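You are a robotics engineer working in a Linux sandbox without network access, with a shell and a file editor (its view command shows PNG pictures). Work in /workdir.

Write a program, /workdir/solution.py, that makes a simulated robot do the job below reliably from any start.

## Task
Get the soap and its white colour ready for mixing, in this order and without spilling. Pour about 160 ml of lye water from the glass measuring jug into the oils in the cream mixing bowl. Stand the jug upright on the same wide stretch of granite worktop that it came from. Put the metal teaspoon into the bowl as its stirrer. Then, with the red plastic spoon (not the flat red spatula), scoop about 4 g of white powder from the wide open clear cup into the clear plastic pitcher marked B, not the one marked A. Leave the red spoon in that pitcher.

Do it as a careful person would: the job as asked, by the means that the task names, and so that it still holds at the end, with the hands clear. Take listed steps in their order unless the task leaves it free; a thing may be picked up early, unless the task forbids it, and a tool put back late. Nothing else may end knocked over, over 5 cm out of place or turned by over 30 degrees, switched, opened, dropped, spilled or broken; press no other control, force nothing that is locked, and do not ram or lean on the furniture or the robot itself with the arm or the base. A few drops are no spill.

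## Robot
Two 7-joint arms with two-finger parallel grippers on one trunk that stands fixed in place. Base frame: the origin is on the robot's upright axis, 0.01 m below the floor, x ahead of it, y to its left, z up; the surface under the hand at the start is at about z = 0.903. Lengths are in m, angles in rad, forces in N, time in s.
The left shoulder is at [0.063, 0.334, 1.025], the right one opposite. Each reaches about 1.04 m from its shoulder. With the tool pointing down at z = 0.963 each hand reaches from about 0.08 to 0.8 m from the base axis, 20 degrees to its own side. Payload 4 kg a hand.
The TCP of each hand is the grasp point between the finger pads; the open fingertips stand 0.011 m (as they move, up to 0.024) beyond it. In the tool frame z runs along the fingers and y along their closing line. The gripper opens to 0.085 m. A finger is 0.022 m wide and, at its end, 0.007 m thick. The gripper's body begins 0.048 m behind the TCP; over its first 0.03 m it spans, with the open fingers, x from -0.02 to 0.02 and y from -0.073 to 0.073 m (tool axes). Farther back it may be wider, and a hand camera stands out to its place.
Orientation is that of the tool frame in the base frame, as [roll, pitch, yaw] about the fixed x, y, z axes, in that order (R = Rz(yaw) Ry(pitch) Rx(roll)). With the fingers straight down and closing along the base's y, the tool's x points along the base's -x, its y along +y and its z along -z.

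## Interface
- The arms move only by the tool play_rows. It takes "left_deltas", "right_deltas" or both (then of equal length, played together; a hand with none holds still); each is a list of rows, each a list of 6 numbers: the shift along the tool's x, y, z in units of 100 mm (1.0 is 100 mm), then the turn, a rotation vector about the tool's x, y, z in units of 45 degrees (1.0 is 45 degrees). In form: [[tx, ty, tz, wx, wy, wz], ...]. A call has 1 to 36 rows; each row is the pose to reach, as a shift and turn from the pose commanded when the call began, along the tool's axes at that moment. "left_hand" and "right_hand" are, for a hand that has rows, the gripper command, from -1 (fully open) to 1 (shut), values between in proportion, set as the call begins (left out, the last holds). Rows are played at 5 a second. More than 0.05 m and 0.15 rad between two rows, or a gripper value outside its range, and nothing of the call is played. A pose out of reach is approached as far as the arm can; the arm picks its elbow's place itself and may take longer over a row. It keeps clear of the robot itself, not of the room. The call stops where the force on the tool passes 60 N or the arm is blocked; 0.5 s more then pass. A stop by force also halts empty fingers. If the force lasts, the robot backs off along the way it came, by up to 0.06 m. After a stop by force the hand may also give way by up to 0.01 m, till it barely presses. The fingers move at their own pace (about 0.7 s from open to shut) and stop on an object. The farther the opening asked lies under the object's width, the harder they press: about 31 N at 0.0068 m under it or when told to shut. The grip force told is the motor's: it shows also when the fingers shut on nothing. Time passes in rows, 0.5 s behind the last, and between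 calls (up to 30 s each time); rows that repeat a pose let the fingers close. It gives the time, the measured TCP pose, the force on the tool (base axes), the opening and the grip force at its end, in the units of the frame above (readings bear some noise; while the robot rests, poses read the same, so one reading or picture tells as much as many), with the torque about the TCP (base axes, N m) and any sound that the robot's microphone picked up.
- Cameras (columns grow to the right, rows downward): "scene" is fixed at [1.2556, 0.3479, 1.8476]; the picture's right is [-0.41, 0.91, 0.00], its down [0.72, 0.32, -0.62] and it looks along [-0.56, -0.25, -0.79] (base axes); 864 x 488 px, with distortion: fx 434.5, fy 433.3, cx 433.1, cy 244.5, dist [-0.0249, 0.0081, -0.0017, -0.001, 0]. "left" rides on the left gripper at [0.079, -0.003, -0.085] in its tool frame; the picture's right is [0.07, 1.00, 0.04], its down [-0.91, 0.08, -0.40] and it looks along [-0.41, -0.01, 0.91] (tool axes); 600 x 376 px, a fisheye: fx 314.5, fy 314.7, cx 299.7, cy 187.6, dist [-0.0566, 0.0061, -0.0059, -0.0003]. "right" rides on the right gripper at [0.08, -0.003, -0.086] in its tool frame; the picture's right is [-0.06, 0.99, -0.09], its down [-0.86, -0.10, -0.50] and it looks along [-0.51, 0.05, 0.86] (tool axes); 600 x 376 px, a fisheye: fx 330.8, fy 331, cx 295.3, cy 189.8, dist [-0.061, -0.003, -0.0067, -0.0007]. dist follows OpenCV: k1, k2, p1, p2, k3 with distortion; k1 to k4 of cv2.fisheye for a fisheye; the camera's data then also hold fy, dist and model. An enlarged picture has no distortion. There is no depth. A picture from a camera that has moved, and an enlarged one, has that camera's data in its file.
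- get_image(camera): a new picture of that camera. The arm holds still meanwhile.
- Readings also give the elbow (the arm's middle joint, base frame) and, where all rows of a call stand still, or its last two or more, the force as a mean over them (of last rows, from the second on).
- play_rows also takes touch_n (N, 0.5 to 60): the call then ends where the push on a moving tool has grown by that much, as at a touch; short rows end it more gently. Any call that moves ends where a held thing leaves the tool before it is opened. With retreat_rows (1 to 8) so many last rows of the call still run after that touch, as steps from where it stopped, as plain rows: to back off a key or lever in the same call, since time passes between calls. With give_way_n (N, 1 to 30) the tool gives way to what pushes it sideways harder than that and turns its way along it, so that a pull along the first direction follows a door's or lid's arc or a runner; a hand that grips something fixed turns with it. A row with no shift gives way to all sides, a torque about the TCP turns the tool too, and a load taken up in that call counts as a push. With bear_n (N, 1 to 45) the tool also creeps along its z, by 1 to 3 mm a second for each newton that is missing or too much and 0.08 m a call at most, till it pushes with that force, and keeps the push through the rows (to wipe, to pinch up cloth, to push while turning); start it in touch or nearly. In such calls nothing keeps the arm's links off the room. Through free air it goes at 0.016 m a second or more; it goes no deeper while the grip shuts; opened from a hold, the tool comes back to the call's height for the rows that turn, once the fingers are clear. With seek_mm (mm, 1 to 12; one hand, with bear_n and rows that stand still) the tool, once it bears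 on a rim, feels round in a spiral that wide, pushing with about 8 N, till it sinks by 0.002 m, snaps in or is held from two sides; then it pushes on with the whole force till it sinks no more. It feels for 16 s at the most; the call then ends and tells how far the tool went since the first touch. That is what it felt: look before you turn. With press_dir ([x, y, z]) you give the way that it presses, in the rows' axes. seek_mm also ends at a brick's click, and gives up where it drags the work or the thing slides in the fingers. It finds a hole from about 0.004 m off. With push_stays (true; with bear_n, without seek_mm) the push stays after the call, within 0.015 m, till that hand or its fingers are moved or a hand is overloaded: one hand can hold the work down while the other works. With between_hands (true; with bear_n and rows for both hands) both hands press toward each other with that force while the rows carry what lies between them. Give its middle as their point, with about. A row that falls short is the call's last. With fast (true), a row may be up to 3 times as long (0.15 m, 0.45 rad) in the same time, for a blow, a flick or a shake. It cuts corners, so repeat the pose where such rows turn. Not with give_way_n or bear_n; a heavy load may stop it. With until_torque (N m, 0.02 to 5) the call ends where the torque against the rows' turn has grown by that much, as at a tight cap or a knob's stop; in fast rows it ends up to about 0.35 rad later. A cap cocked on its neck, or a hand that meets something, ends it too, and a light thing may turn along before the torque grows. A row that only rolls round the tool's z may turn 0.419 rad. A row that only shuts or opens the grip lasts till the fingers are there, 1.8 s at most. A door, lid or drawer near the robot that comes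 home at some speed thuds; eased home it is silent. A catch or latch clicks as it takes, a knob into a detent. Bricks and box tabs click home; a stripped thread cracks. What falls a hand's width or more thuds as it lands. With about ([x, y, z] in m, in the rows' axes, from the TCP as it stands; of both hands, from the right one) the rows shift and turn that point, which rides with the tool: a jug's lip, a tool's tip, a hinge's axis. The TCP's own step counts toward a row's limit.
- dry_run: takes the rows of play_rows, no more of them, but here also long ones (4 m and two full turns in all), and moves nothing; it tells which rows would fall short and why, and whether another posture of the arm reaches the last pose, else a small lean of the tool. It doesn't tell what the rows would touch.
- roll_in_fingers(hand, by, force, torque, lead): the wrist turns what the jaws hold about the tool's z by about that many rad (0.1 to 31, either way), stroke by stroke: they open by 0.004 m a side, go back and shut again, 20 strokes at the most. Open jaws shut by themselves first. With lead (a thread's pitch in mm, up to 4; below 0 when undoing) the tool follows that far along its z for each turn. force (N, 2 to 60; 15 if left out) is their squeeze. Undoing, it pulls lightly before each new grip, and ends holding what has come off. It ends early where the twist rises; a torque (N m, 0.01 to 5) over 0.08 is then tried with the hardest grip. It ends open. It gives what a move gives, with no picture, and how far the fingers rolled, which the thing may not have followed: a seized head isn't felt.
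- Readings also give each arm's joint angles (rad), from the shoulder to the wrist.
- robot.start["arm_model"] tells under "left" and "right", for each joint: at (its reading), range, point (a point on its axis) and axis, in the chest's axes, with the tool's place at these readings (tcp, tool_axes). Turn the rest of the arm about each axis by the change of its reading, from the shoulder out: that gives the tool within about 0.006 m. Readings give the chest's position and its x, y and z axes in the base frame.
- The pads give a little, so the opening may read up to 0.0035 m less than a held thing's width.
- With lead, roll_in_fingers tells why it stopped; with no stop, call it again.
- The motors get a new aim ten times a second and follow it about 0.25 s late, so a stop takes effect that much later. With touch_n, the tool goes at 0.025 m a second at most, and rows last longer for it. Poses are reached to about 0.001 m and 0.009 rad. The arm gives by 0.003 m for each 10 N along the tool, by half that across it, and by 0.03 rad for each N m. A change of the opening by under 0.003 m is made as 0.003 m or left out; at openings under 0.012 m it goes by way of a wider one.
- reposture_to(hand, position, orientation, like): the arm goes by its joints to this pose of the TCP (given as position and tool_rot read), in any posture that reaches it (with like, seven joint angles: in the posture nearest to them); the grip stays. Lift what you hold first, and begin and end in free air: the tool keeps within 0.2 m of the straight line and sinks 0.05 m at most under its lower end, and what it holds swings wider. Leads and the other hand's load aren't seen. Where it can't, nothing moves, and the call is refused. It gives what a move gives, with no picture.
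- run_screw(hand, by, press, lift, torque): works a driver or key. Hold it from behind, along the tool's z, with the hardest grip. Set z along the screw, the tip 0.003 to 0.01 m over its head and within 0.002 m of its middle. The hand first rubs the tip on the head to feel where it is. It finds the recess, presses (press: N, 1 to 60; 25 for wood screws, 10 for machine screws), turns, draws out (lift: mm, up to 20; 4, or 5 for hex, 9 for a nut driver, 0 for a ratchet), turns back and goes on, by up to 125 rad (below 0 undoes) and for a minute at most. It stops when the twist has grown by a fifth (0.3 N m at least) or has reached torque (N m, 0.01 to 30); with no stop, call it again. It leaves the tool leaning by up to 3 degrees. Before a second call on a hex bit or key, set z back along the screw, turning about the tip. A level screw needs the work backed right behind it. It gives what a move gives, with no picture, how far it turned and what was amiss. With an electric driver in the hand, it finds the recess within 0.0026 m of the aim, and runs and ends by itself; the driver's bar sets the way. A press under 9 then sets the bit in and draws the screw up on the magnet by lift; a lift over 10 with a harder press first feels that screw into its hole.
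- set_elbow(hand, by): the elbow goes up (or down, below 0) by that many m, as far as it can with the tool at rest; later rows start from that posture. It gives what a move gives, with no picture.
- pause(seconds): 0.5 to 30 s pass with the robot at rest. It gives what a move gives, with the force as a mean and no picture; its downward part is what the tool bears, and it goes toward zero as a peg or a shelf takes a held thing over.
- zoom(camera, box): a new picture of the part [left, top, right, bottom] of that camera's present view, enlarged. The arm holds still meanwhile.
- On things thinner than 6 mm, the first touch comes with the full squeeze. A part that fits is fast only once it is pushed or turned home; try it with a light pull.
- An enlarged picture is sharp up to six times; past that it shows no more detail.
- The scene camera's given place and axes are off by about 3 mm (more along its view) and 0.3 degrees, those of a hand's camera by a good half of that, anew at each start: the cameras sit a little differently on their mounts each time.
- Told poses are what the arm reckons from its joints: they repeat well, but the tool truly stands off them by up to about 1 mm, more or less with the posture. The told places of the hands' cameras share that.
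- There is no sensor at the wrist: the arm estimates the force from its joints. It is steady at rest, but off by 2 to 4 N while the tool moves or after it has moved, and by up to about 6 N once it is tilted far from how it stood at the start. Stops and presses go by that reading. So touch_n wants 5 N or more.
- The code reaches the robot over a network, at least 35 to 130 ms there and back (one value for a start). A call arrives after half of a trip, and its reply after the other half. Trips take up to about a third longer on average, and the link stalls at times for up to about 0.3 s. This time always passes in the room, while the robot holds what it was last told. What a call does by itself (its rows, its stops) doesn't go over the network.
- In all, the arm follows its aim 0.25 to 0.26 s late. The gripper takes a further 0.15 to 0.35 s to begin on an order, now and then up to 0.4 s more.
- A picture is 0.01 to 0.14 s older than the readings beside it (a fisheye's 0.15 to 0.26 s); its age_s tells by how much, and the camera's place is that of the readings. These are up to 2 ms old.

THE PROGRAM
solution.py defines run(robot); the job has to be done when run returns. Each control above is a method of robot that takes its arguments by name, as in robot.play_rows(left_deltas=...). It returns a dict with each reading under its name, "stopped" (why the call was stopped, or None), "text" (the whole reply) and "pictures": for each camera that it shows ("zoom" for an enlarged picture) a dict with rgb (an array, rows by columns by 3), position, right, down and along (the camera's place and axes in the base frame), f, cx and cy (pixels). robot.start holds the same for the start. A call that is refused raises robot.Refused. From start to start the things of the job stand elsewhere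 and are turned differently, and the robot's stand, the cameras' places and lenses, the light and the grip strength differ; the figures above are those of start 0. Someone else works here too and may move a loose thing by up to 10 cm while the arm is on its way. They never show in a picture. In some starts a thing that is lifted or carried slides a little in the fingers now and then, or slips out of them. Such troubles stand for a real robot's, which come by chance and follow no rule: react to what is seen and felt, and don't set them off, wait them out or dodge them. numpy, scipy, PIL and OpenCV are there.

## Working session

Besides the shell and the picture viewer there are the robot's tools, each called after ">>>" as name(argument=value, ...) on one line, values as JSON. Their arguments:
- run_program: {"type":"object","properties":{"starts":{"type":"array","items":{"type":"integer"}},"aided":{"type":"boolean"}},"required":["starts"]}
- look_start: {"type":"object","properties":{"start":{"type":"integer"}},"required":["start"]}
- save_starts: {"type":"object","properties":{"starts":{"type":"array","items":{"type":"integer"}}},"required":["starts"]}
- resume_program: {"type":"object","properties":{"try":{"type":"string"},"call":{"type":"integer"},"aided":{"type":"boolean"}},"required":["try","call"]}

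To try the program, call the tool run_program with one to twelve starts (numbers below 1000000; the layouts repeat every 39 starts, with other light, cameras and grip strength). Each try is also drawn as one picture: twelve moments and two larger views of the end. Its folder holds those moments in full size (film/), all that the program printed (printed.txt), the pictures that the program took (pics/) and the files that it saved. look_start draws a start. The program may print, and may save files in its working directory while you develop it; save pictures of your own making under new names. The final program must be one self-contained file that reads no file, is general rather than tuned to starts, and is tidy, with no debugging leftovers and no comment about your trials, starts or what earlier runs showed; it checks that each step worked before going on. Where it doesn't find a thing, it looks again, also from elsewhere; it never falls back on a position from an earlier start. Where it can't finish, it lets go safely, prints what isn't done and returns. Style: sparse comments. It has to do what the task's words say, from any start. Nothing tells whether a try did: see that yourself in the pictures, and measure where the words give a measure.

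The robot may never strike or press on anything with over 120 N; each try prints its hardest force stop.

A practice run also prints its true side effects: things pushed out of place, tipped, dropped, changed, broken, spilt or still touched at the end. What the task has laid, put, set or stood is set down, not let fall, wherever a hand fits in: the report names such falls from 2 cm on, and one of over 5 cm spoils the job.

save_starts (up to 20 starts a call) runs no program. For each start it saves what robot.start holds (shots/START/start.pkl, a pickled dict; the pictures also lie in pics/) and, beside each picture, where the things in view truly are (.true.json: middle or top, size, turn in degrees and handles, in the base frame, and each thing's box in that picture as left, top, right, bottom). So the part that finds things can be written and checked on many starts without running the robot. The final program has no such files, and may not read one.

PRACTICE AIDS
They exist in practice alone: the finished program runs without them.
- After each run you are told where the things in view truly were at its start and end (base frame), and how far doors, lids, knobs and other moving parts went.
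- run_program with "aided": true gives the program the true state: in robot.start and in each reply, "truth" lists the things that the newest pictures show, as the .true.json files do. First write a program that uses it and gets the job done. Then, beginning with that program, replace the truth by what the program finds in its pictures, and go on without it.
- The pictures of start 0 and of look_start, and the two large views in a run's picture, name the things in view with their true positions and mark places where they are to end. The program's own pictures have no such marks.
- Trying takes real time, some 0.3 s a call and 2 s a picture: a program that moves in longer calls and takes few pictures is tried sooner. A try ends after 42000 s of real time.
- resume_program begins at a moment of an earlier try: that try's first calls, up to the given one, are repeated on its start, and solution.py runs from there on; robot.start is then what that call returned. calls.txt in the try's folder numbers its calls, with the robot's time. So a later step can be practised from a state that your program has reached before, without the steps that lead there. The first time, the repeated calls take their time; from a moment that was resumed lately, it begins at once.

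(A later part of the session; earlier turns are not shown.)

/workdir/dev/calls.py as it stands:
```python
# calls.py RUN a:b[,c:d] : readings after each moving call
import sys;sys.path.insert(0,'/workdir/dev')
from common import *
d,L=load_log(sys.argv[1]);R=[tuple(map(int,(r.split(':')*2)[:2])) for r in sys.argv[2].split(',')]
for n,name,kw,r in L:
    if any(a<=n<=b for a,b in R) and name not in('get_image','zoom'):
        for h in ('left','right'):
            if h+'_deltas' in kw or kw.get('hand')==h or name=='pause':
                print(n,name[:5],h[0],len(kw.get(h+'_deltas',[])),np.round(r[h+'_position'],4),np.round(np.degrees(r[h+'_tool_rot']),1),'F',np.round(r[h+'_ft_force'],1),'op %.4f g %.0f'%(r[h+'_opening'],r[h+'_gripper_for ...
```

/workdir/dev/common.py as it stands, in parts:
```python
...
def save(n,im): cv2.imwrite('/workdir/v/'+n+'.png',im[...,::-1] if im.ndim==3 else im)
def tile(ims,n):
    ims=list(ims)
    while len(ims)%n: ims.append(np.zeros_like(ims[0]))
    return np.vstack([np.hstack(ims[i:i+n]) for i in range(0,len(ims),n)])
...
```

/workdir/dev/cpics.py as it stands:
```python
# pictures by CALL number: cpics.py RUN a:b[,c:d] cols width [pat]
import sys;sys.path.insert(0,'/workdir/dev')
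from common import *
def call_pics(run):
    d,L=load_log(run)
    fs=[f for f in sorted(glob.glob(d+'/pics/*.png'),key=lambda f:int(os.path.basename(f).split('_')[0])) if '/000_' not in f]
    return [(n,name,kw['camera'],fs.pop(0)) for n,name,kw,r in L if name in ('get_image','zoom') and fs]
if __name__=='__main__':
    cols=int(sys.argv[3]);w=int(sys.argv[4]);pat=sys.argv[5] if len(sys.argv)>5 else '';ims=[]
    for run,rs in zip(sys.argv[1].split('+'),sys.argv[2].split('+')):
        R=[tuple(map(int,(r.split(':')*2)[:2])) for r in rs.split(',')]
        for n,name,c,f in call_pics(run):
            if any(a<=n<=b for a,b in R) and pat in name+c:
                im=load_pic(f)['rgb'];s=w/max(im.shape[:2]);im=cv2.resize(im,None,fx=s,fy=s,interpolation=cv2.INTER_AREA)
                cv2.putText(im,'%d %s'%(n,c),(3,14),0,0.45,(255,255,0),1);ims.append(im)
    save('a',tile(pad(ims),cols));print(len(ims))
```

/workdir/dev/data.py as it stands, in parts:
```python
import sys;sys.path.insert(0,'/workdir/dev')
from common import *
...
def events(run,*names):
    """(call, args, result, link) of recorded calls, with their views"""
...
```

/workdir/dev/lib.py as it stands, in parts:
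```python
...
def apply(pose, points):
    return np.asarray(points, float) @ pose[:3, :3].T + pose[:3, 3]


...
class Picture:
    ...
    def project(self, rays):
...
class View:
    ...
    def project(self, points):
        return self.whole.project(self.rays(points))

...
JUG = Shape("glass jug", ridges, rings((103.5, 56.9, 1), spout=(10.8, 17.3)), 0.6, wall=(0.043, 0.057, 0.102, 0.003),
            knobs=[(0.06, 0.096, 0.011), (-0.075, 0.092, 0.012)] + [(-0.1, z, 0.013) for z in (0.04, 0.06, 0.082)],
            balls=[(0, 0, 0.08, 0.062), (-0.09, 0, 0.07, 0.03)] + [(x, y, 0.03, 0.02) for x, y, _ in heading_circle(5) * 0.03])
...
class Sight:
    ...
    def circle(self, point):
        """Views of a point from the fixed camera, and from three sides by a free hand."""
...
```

```bash
cd /workdir; cut -c1-170 runs/029_start10007/out.txt; echo; cut -c1-170 runs/029_start20011/out.txt
```

```text
  #70 t67 search 13 views: pitcher B 0.5775 0.2620 0.8870 yaw -142.9 s 0.993 score 1.68 next [] (1.9s)
  #70 t67 search 13 views: glass jug 0.3674 -0.2924 0.8870 yaw 134.9 s 0.993 score 1.49 next [] (1.8s)
  #70 t67 search 13 views: powder cup 0.2902 0.1989 0.8870 yaw -0.0 s 0.993 score 0.54 next [] (2.1s)
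  #70 t67 search 13 views: red spoon 0.3227 -0.0223 0.8870 yaw -139.9 s 0.993 score 0.74 next [] (2.3s)
  #70 t67 search 13 views: teaspoon 0.2898 0.3588 0.8870 yaw 41.4 s 0.993 score 0.31 next ['0.16', '0.14'] (3.5s)
  #82 t106 search 4 views: teaspoon 0.2908 0.3588 0.8870 yaw 42.5 s 0.993 score 0.37 next ['0.13', '0.12'] (0.3s)
  #82 t106 survey top 0.8870 (21.8s)
  #97 t129 search 4 views: glass jug 0.3670 -0.2926 0.8870 yaw 134.2 s 0.993 score 1.48 next [] (0.2s)
  #97 t129 lye_in 278 (0.0s)
  #111 t149 search 4 views: mixing bowl 0.5758 0.0246 0.8870 yaw -0.0 s 0.993 score 0.43 next [] (0.2s)
  #113 t155 choose pour from the jug: merit 0.94 share 1.0 right (4.9s)
  #123 t171 take right opening 0.0045 z 0.0870 (0.0s)
  #125 t175 in_hand glass jug score 0.46 d [-0.8  0.2  0.4] mm w [ 0.   0.6 -0.4] deg (0.1s)
  #133 t180 in_hand glass jug score 0.44 d [ 0.5  0.8 -0.3] mm w [-0.  -0.8 -0.3] deg (0.2s)
  #139 t200 choose put the glass jug down: merit 1.00 share 1.0 right (0.1s)
  #142 t207 in_hand glass jug score 0.47 d [-0.9 -0.2 -4. ] mm w [-0.4 -0.2 -0.6] deg (0.1s)
   [stopped] 144 play_rows stopped in row 18 (right hand): the force on the tool changed by as much as was asked; the commanded pose now lies on the row's line, as far al
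  #161 t240 search 4 views: glass jug 0.3674 -0.2921 0.8870 yaw 133.4 s 0.993 score 1.48 next [] (0.2s)
  #161 t240 lye_in 104 (0.0s)
Poured about 174 ml.
  #175 t260 search 4 views: mixing bowl 0.5761 0.0248 0.8870 yaw -0.0 s 0.993 score 0.45 next [] (0.2s)
  #189 t284 search 4 views: teaspoon 0.2912 0.3583 0.8870 yaw 42.0 s 0.993 score 0.37 next ['0.14', '0.13'] (0.4s)
  #191 t289 choose take the teaspoon: merit 0.28 share 1.0 right (1.6s)
   [stopped] 202 play_rows stopped in row 14 (right hand): the force on the tool changed by as much as was asked; the commanded pose now lies on the row's line, as far al
  #204 t311 take right opening 0.0067 z 0.0271 (0.0s)
  #205 t313 choose put the teaspoon into the bowl: merit 0.93 share 1.0 right (0.1s)
   [stopped] 215 play_rows stopped in row 15 (right hand): the force on the tool changed by as much as was asked; the commanded pose now lies on the row's line, as far al
  #232 t366 search 4 views: mixing bowl 0.5762 0.0244 0.8870 yaw -0.0 s 0.993 score 0.45 next [] (0.2s)
  #232 t366 holds 3059 (0.2s)
  #246 t388 search 4 views: powder cup 0.2903 0.1984 0.8870 yaw -0.0 s 0.993 score 0.45 next [] (0.1s)
  #260 t404 search 4 views: pitcher B 0.5775 0.2618 0.8870 yaw -143.4 s 0.993 score 1.65 next [] (0.2s)
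  #276 t423 search 4 views: red spoon 0.3219 -0.0221 0.8870 yaw -140.0 s 0.993 score 0.77 next [] (0.3s)
  #277 t426 choose take the red spoon: merit 0.60 share 1.0  (2.2s)
   [stopped] 288 play_rows stopped in row 14 (left hand): the force on the tool changed by as much as was asked; the commanded pose now lies on the row's line, as far alo
  #290 t447 take left opening 0.0081 z 0.0248 (0.0s)
  #291 t450 choose offer the red spoon: merit 0.90 share 1.0 left (0.1s)
  #296 t464 choose take over the red spoon: merit 0.55 share 1.0 right (0.0s)
  #302 t468 in_hand red spoon score 0.85 d [-3.7  1.4 -2.4] mm w [-0.7  1.1 -0.1] deg (0.1s)
  #304 t473 take right opening 0.0039 z 0.2536 (0.0s)
  #308 t484 choose scoop: merit 0.67 share 1.0 right (0.6s)
  #310 t490 choose look at the red spoon: merit 0.96 share 1.0 left (0.0s)
  #318 t497 in_hand red spoon score 0.93 d [-0.7 -0.  -0.1] mm w [-1.9 -0.4  0.4] deg (0.1s)
  #327 t507 choose look at the red spoon: merit 0.96 share 1.0 left (0.0s)
  #335 t514 in_hand red spoon score 0.77 d [-0.6  0.3 -0.3] mm w [1.3 0.7 0.5] deg (0.1s)
  #335 t514 powder_on 3.48 (0.3s)
  #344 t530 choose scoop: merit 0.67 share 1.0 right (0.6s)
  #346 t536 choose look at the red spoon: merit 0.96 share 1.0 left (0.0s)
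  #354 t543 in_hand red spoon score 0.96 d [ 0.3 -0.6 -0.3] mm w [-1.7 -0.3 -0.4] deg (0.1s)
  #363 t554 choose look at the red spoon: merit 0.96 share 1.0 left (0.0s)
  #371 t561 in_hand red spoon score 0.83 d [ 0.7 -0.3  0.3] mm w [ 1.9  0.3 -0.7] deg (0.1s)
  #371 t561 powder_on 1.22 (0.3s)
  #373 t572 choose scoop: merit 0.67 share 1.0 right (0.5s)
  #376 t581 choose look at the red spoon: merit 0.96 share 1.0 left (0.0s)
  #384 t588 in_hand red spoon score 0.96 d [ 0.5 -1.1  0.7] mm w [-1.8  0.  -0.6] deg (0.1s)
  #393 t597 choose look at the red spoon: merit 0.96 share 1.0 left (0.0s)
  #401 t604 in_hand red spoon score 0.86 d [0.2 0.4 0.2] mm w [1.6 0.7 0.1] deg (0.1s)
  #401 t604 powder_on 0.62 (0.3s)
  #410 t620 choose leave the red spoon in the pitcher: merit 0.34 share 1.0 right (0.1s)
   [stopped] 419 play_rows stopped in row 7 (right hand): the force on the tool changed by as much as was asked; the commanded pose now lies on the row's line, as far alo
Scooped about 4.1 g.
  #435 t648 search 4 views: pitcher B 0.5775 0.2619 0.8870 yaw -143.1 s 0.993 score 1.58 next [] (0.2s)
  #435 t648 holds 572 (0.1s)

  #59 t57 search 13 views: pitcher B 0.6751 0.1935 0.8909 yaw 15.9 s 0.992 score 1.63 next [] (1.8s)
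  #59 t57 search 13 views: glass jug 0.4870 -0.2724 0.8909 yaw 124.2 s 0.992 score 1.35 next [] (1.9s)
  #59 t57 search 13 views: powder cup 0.5096 0.1746 0.8909 yaw -0.0 s 0.992 score 0.47 next [] (2.1s)
  #59 t57 search 13 views: red spoon 0.3201 -0.2322 0.8909 yaw 90.6 s 0.992 score 0.63 next [] (2.4s)
  #59 t57 search 13 views: teaspoon 0.3952 0.3400 0.8909 yaw -165.9 s 0.992 score 0.31 next ['0.17', '0.16'] (3.7s)
  #71 t86 search 4 views: teaspoon 0.3951 0.3400 0.8909 yaw -165.9 s 0.992 score 0.38 next ['0.20', '0.15'] (0.3s)
  #71 t86 survey top 0.8909 (22.4s)
  #86 t102 search 4 views: glass jug 0.4870 -0.2726 0.8909 yaw 124.6 s 0.992 score 1.37 next [] (0.2s)
  #86 t102 lye_in 281 (0.0s)
  #100 t121 search 4 views: mixing bowl 0.6092 -0.0285 0.8909 yaw -0.0 s 0.992 score 0.59 next [] (0.2s)
  #102 t126 choose pour from the jug: merit 0.96 share 1.0 right (4.5s)
  #112 t142 take right opening 0.0048 z 0.0871 (0.0s)
  #114 t145 in_hand glass jug score 0.39 d [ 2.2 -1.  -0.8] mm w [-0.  -1.5 -0.8] deg (0.1s)
  #122 t149 in_hand glass jug score 0.40 d [  2.3  -2.5 -13. ] mm w [-0.1 -0.8 -0.6] deg (0.1s)
  #128 t167 choose put the glass jug down: merit 0.97 share 1.0 right (0.1s)
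  #131 t174 in_hand glass jug score 0.54 d [ 0.5 -0.5  1.2] mm w [-0.4 -0.3  0.5] deg (0.2s)
   [stopped] 133 play_rows stopped in row 23 (right hand): the force on the tool changed by as much as was asked; the commanded pose now lies on the row's line, as far al
  #150 t200 search 4 views: glass jug 0.4868 -0.2738 0.8909 yaw 122.1 s 0.992 score 1.33 next [] (0.2s)
  #150 t200 lye_in 111 (0.0s)
Poured about 170 ml.
  #164 t215 search 4 views: mixing bowl 0.6088 -0.0289 0.8909 yaw -0.0 s 0.992 score 0.52 next [] (0.2s)
  #178 t229 search 4 views: teaspoon 0.3954 0.3404 0.8909 yaw -165.9 s 0.992 score 0.38 next ['0.18', '0.15'] (0.4s)
  #180 t234 choose take the teaspoon: merit 0.06 share 0.6 left (2.4s)
   [stopped] 191 play_rows stopped in row 15 (left hand): the force on the tool changed by as much as was asked; the commanded pose now lies on the row's line, as far alo
  #193 t252 take left opening 0.0023 z 0.0322 (0.0s)
   [stopped] 194 play_rows stopped in row 4 (left hand): the held thing left the tool; the commanded pose is now the measured one
Trouble: the left arm was stopped: stopped in row 4 (left hand): the held thing left the tool; the commanded pose is now the measured one.
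  #211 t273 search 4 views: mixing bowl 0.6086 -0.0288 0.8909 yaw -0.0 s 0.992 score 0.59 next [] (0.2s)
  #211 t273 holds 2102 (0.1s)
  #226 t290 search 4 views: powder cup 0.5095 0.1748 0.8909 yaw -0.0 s 0.992 score 0.57 next [] (0.1s)
  #240 t310 search 4 views: pitcher B 0.6753 0.1941 0.8909 yaw 16.1 s 0.992 score 1.70 next [] (0.2s)
  #256 t335 search 4 views: red spoon 0.3205 -0.2326 0.8909 yaw 90.8 s 0.992 score 0.78 next [] (0.3s)
  #257 t338 choose take the red spoon: merit 0.56 share 1.0  (4.6s)
   [stopped] 267 play_rows stopped in row 12 (right hand): the force on the tool changed by as much as was asked; the commanded pose now lies on the row's line, as far al
  #269 t359 take right opening 0.0081 z 0.0262 (0.0s)
  #270 t362 choose offer the red spoon: merit 0.85 share 1.0 right (0.1s)
  #273 t375 choose take over the red spoon: merit 0.53 share 1.0 left (0.0s)
  #280 t385 in_hand red spoon score 0.82 d [-3.6 -0.2 -2.9] mm w [-0.1  0.7  0.9] deg (0.1s)
  #282 t389 take left opening 0.0040 z 0.2238 (0.0s)
  #287 t403 choose scoop: merit 0.65 share 1.0 left (1.3s)
   [refused] 293 reposture_to it found no way there; nothing moved [ 1.18  0.42  0.14  2.21  1.    1.94 -1.11]
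Trouble: there is no way to look at the red spoon.
  #314 t455 search 4 views: powder cup 0.5101 0.1763 0.8909 yaw -0.0 s 0.992 score 0.47 next [] (0.2s)
  #322 t464 search 2 views: pitcher B 0.6752 0.1946 0.8909 yaw 15.3 s 0.992 score 1.05 next [] (0.2s)
  #324 t469 choose scoop: merit 0.64 share 1.0 left (1.3s)
   [refused] 326 reposture_to it found no way there; nothing moved [ 0.07 -0.11  0.25  2.43  2.    1.63 -0.41]
Trouble: there is no way to look at the red spoon.
  #348 t516 search 4 views: powder cup 0.5098 0.1758 0.8909 yaw -0.0 s 0.992 score 0.38 next [] (0.1s)
  #356 t524 search 2 views: pitcher B 0.6754 0.1943 0.8909 yaw 15.3 s 0.992 score 1.09 next [] (0.2s)
  #358 t529 choose scoop: merit 0.64 share 1.0 left (1.2s)
Trouble: there is no way to look at the red spoon.
  #380 t568 search 4 views: powder cup 0.5098 0.1763 0.8909 yaw -0.0 s 0.992 score 0.48 next [] (0.1s)
  #388 t577 search 2 views: pitcher B 0.6751 0.1944 0.8909 yaw 15.4 s 0.992 score 1.36 next [] (0.2s)
  #390 t581 choose scoop: merit 0.64 share 1.0 left (1.1s)
Trouble: there is no way to look at the red spoon.
  #413 t623 search 4 views: powder cup 0.5099 0.1767 0.8909 yaw -0.0 s 0.992 score 0.35 next [] (0.2s)
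  #421 t633 search 2 views: pitcher B 0.6750 0.1944 0.8909 yaw 15.7 s 0.992 score 1.39 next [] (0.2s)
  #423 t637 choose scoop: merit 0.64 share 1.0 left (1.2s)
Trouble: there is no way to look at the red spoon.
  #446 t674 search 4 views: powder cup 0.5095 0.1762 0.8909 yaw -0.0 s 0.992 score 0.42 next [] (0.2s)
  #454 t684 search 2 views: pitcher B 0.6751 0.1943 0.8909 yaw 15.1 s 0.992 score 1.46 next [] (0.2s)
  #456 t689 choose scoop: merit 0.64 share 1.0 left (1.2s)
Trouble: there is no way to look at the red spoon.
Trouble: there is no way to put the red spoon down.
Trouble: there is no way to put the red spoon down.
Trouble: there is no way to put the red spoon down.
Not done: scoop 4 g of white powder into pitcher B and leave the red spoon in it.
```

View /workdir/runs/029_start10007/film.png

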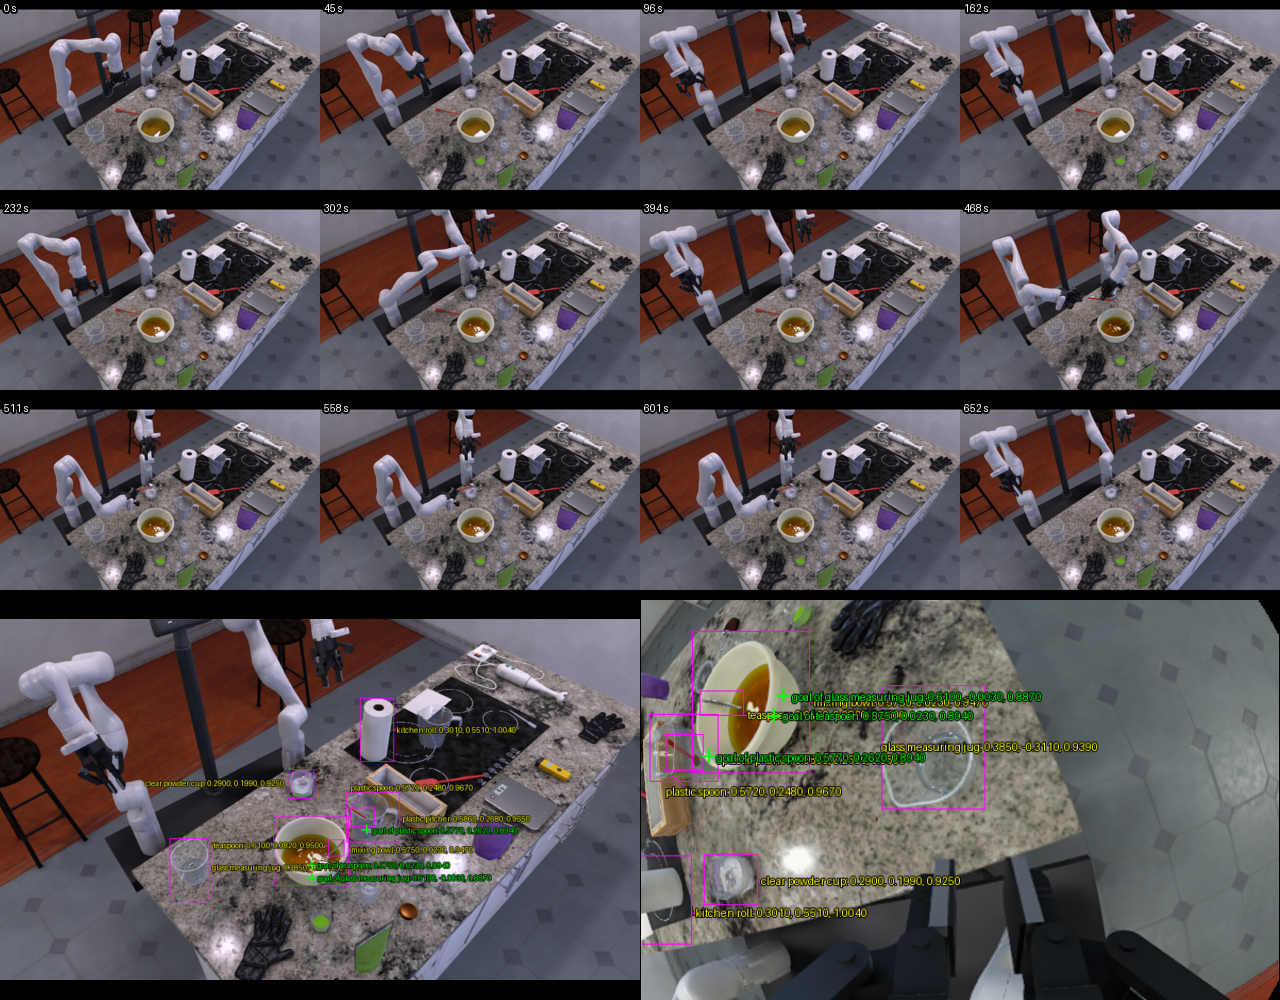

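```bash
cd /workdir && export OPENBLAS_NUM_THREADS=1 && python3 dev/calls.py 029_start20011 181:198 | cut -c1-130; python3 dev/cpics.py 029_start20011+029_start10007 165:211+216:232,420:435 5 320 zoom
```

```text
181 play_ l 6 [0.2493 0.3769 1.272 ] [159.7 -28.5  21.6] F [ 2.8 -0.4 -2.5] op 0.0175 g 0  
182 repos l 0 [0.3473 0.3878 1.1471] [172.4  -0.3  20.8] F [ 0.6 -0.5  0.9] op 0.0175 g 0  
183 repos l 0 [0.4128 0.3374 1.0007] [-164.6   13.7   17.7] F [-0.1  1.3  1.5] op 0.0175 g 0  
184 play_ l 4 [0.4123 0.3377 0.9511] [-164.7   13.7   17.7] F [1.8 0.5 1.8] op 0.0175 g 0  
190 play_ l 5 [0.4123 0.3373 0.9295] [-164.5   13.3   17.9] F [ 1.1 -0.1  2.9] op 0.0175 g 0  
191 play_ l 16 [0.4127 0.3373 0.9208] [-164.8   12.6   17.9] F [-0.3 -0.9  2.9] op 0.0175 g 0 stopped in row 15  
192 play_ l 1 [0.4118 0.3371 0.9212] [-164.7   12.9   17.9] F [-0.8  0.6  3.3] op 0.0175 g 0  
193 play_ l 6 [0.4124 0.3372 0.9231] [-164.4   13.3   17.9] F [-0.2 -1.3  6.3] op 0.0023 g 35  
194 play_ l 10 [0.4127 0.3378 0.9413] [-164.6   13.2   17.9] F [0.2 0.  0.6] op 0.0000 g 33 stopped in row 4 ( 
195 play_ l 6 [0.4126 0.3378 0.941 ] [-164.5   13.3   17.9] F [1.2 0.1 1.2] op 0.0279 g 0  
196 play_ l 3 [0.4206 0.3316 0.97  ] [-164.6   13.2   17.9] F [-1.1  2.7  0.8] op 0.0279 g 0  
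197 repos l 0 [0.3566 0.3905 1.1344] [172.3  -0.2  21.6] F [ 1.2 -0.5 -1.5] op 0.0279 g 0  
198 repos l 0 [0.2495 0.3764 1.2722] [159.7 -28.8  21.5] F [ 2.6  0.4 -1.2] op 0.0279 g 0  
18
```

View /workdir/v/a.png

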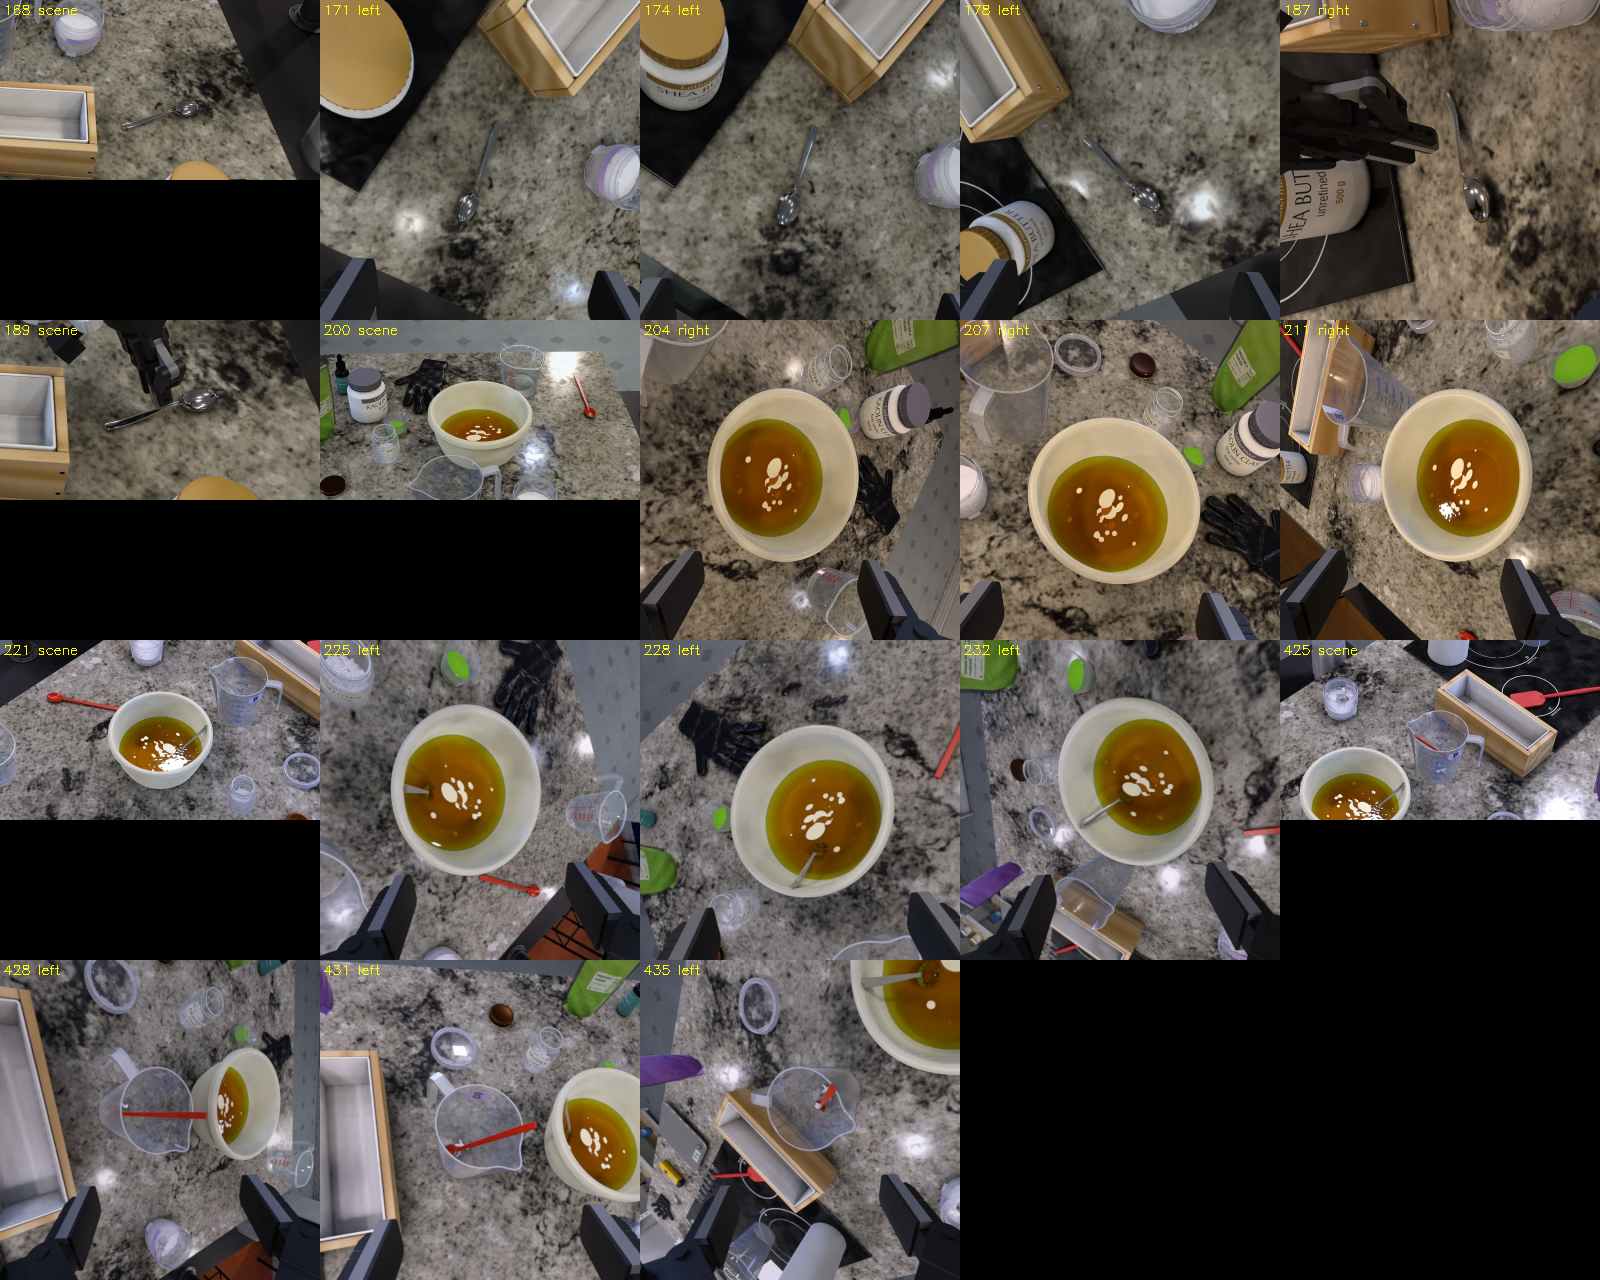

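```bash
cd /workdir && export OPENBLAS_NUM_THREADS=1 && python3 dev/calls.py 029_start20011 110:135 | cut -c1-130; cat > /tmp/h.py <<'E'
import sys;sys.path.insert(0,'/workdir/dev')
from data import *
ims=[]
for r in sys.argv[1:]:
  for n,a,res,link in events(r,'in_hand'):
    if a[0] is JUG:
      v=[v for v in a[1] if np.linalg.norm(v.eye-a[3][:3,3])<0.15][0];im=v.whole.rgb.copy()
      for t,c in ((a[2],(0,255,0)),(res,(255,0,0))):
        for p in v.project(apply(t.pose,JUG.points*t.scale))[::2]: cv2.circle(im,tuple(map(int,p)),1,c,-1)
      cv2.putText(im,str(n),(3,14),0,0.5,(255,255,0));ims.append(im)
save('a',tile(ims,3))
E
python3 /tmp/h.py 029_start20011 029_start10007; cp /tmp/h.py dev/seat.py
```

```text
111 play_ r 10 [ 0.4496 -0.3103  0.978 ] [-171.9    0.1  -44.7] F [ 0.9 -0.5  2.5] op 0.0360 g 0  
112 play_ r 6 [ 0.4497 -0.3104  0.978 ] [-171.9    0.1  -44.8] F [ 1.  -0.3  2.6] op 0.0048 g 39  
113 play_ r 15 [ 0.4486 -0.3111  1.1184] [-172.4    0.1  -44.8] F [-1.1  0.  -3.5] op 0.0044 g 38  
115 play_ r 16 [ 0.6196 -0.1361  1.129 ] [-174.8  -17.6  -44.7] F [ 0.7  0.3 -3.9] op 0.0044 g 38  
123 play_ r 11 [ 0.6094 -0.1253  1.1396] [178.8 -38.2 -40.8] F [ 3.4  1.7 -3.5] op 0.0044 g 38  
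124 play_ r 18 [ 0.5989 -0.1091  1.1254] [169.4 -57.7 -34.2] F [ 0.8  2.2 -0.4] op 0.0044 g 38  
125 pause l 0 [0.2496 0.3763 1.2718] [159.9 -28.9  21.7] F [2.5 0.2 1.7] op 0.0852 g 0  
125 pause r 0 [ 0.5989 -0.1091  1.1255] [169.5 -57.7 -34.3] F [0.8 2.4 0. ] op 0.0044 g 38  
126 play_ r 11 [ 0.6159 -0.1349  1.1407] [-175.9  -18.5  -43.5] F [ 0.1  1.6 -1.5] op 0.0040 g 38  
127 pause l 0 [0.2496 0.3763 1.2718] [159.9 -28.9  21.7] F [2.2 0.8 1. ] op 0.0852 g 0  
127 pause r 0 [ 0.6159 -0.1348  1.141 ] [-175.9  -18.6  -43.5] F [-0.3  1.7 -1.9] op 0.0040 g 38  
128 play_ r 13 [ 0.4471 -0.313   1.1311] [-172.2   -1.   -44.7] F [ 1.5  1.7 -2. ] op 0.0040 g 38  
129 play_ r 4 [ 0.4489 -0.3127  1.1314] [-172.3   -0.6  -44.7] F [ 1.3 -0.2 -2.7] op 0.0040 g 38  
130 play_ r 22 [ 0.4469 -0.3126  1.0208] [-172.3   -0.5  -44.6] F [-0.1  0.1 -3.9] op 0.0040 g 38  
132 play_ r 1 [ 0.4481 -0.3124  1.017 ] [-172.3   -0.8  -44.6] F [ 3.2  0.1 -1.2] op 0.0040 g 38  
133 play_ r 26 [ 0.448  -0.313   0.9897] [-171.9   -0.7  -44.7] F [ 2.5  0.8 -1.5] op 0.0040 g 38 stopped in row 23  
134 play_ r 6 [ 0.4482 -0.3129  0.9898] [-172.3   -1.1  -44.7] F [1.5 1.4 1. ] op 0.0360 g 0  
135 play_ r 6 [ 0.4401 -0.3187  1.0592] [-172.2   -1.2  -44.7] F [1.4 0.7 0.6] op 0.0360 g 0  
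```

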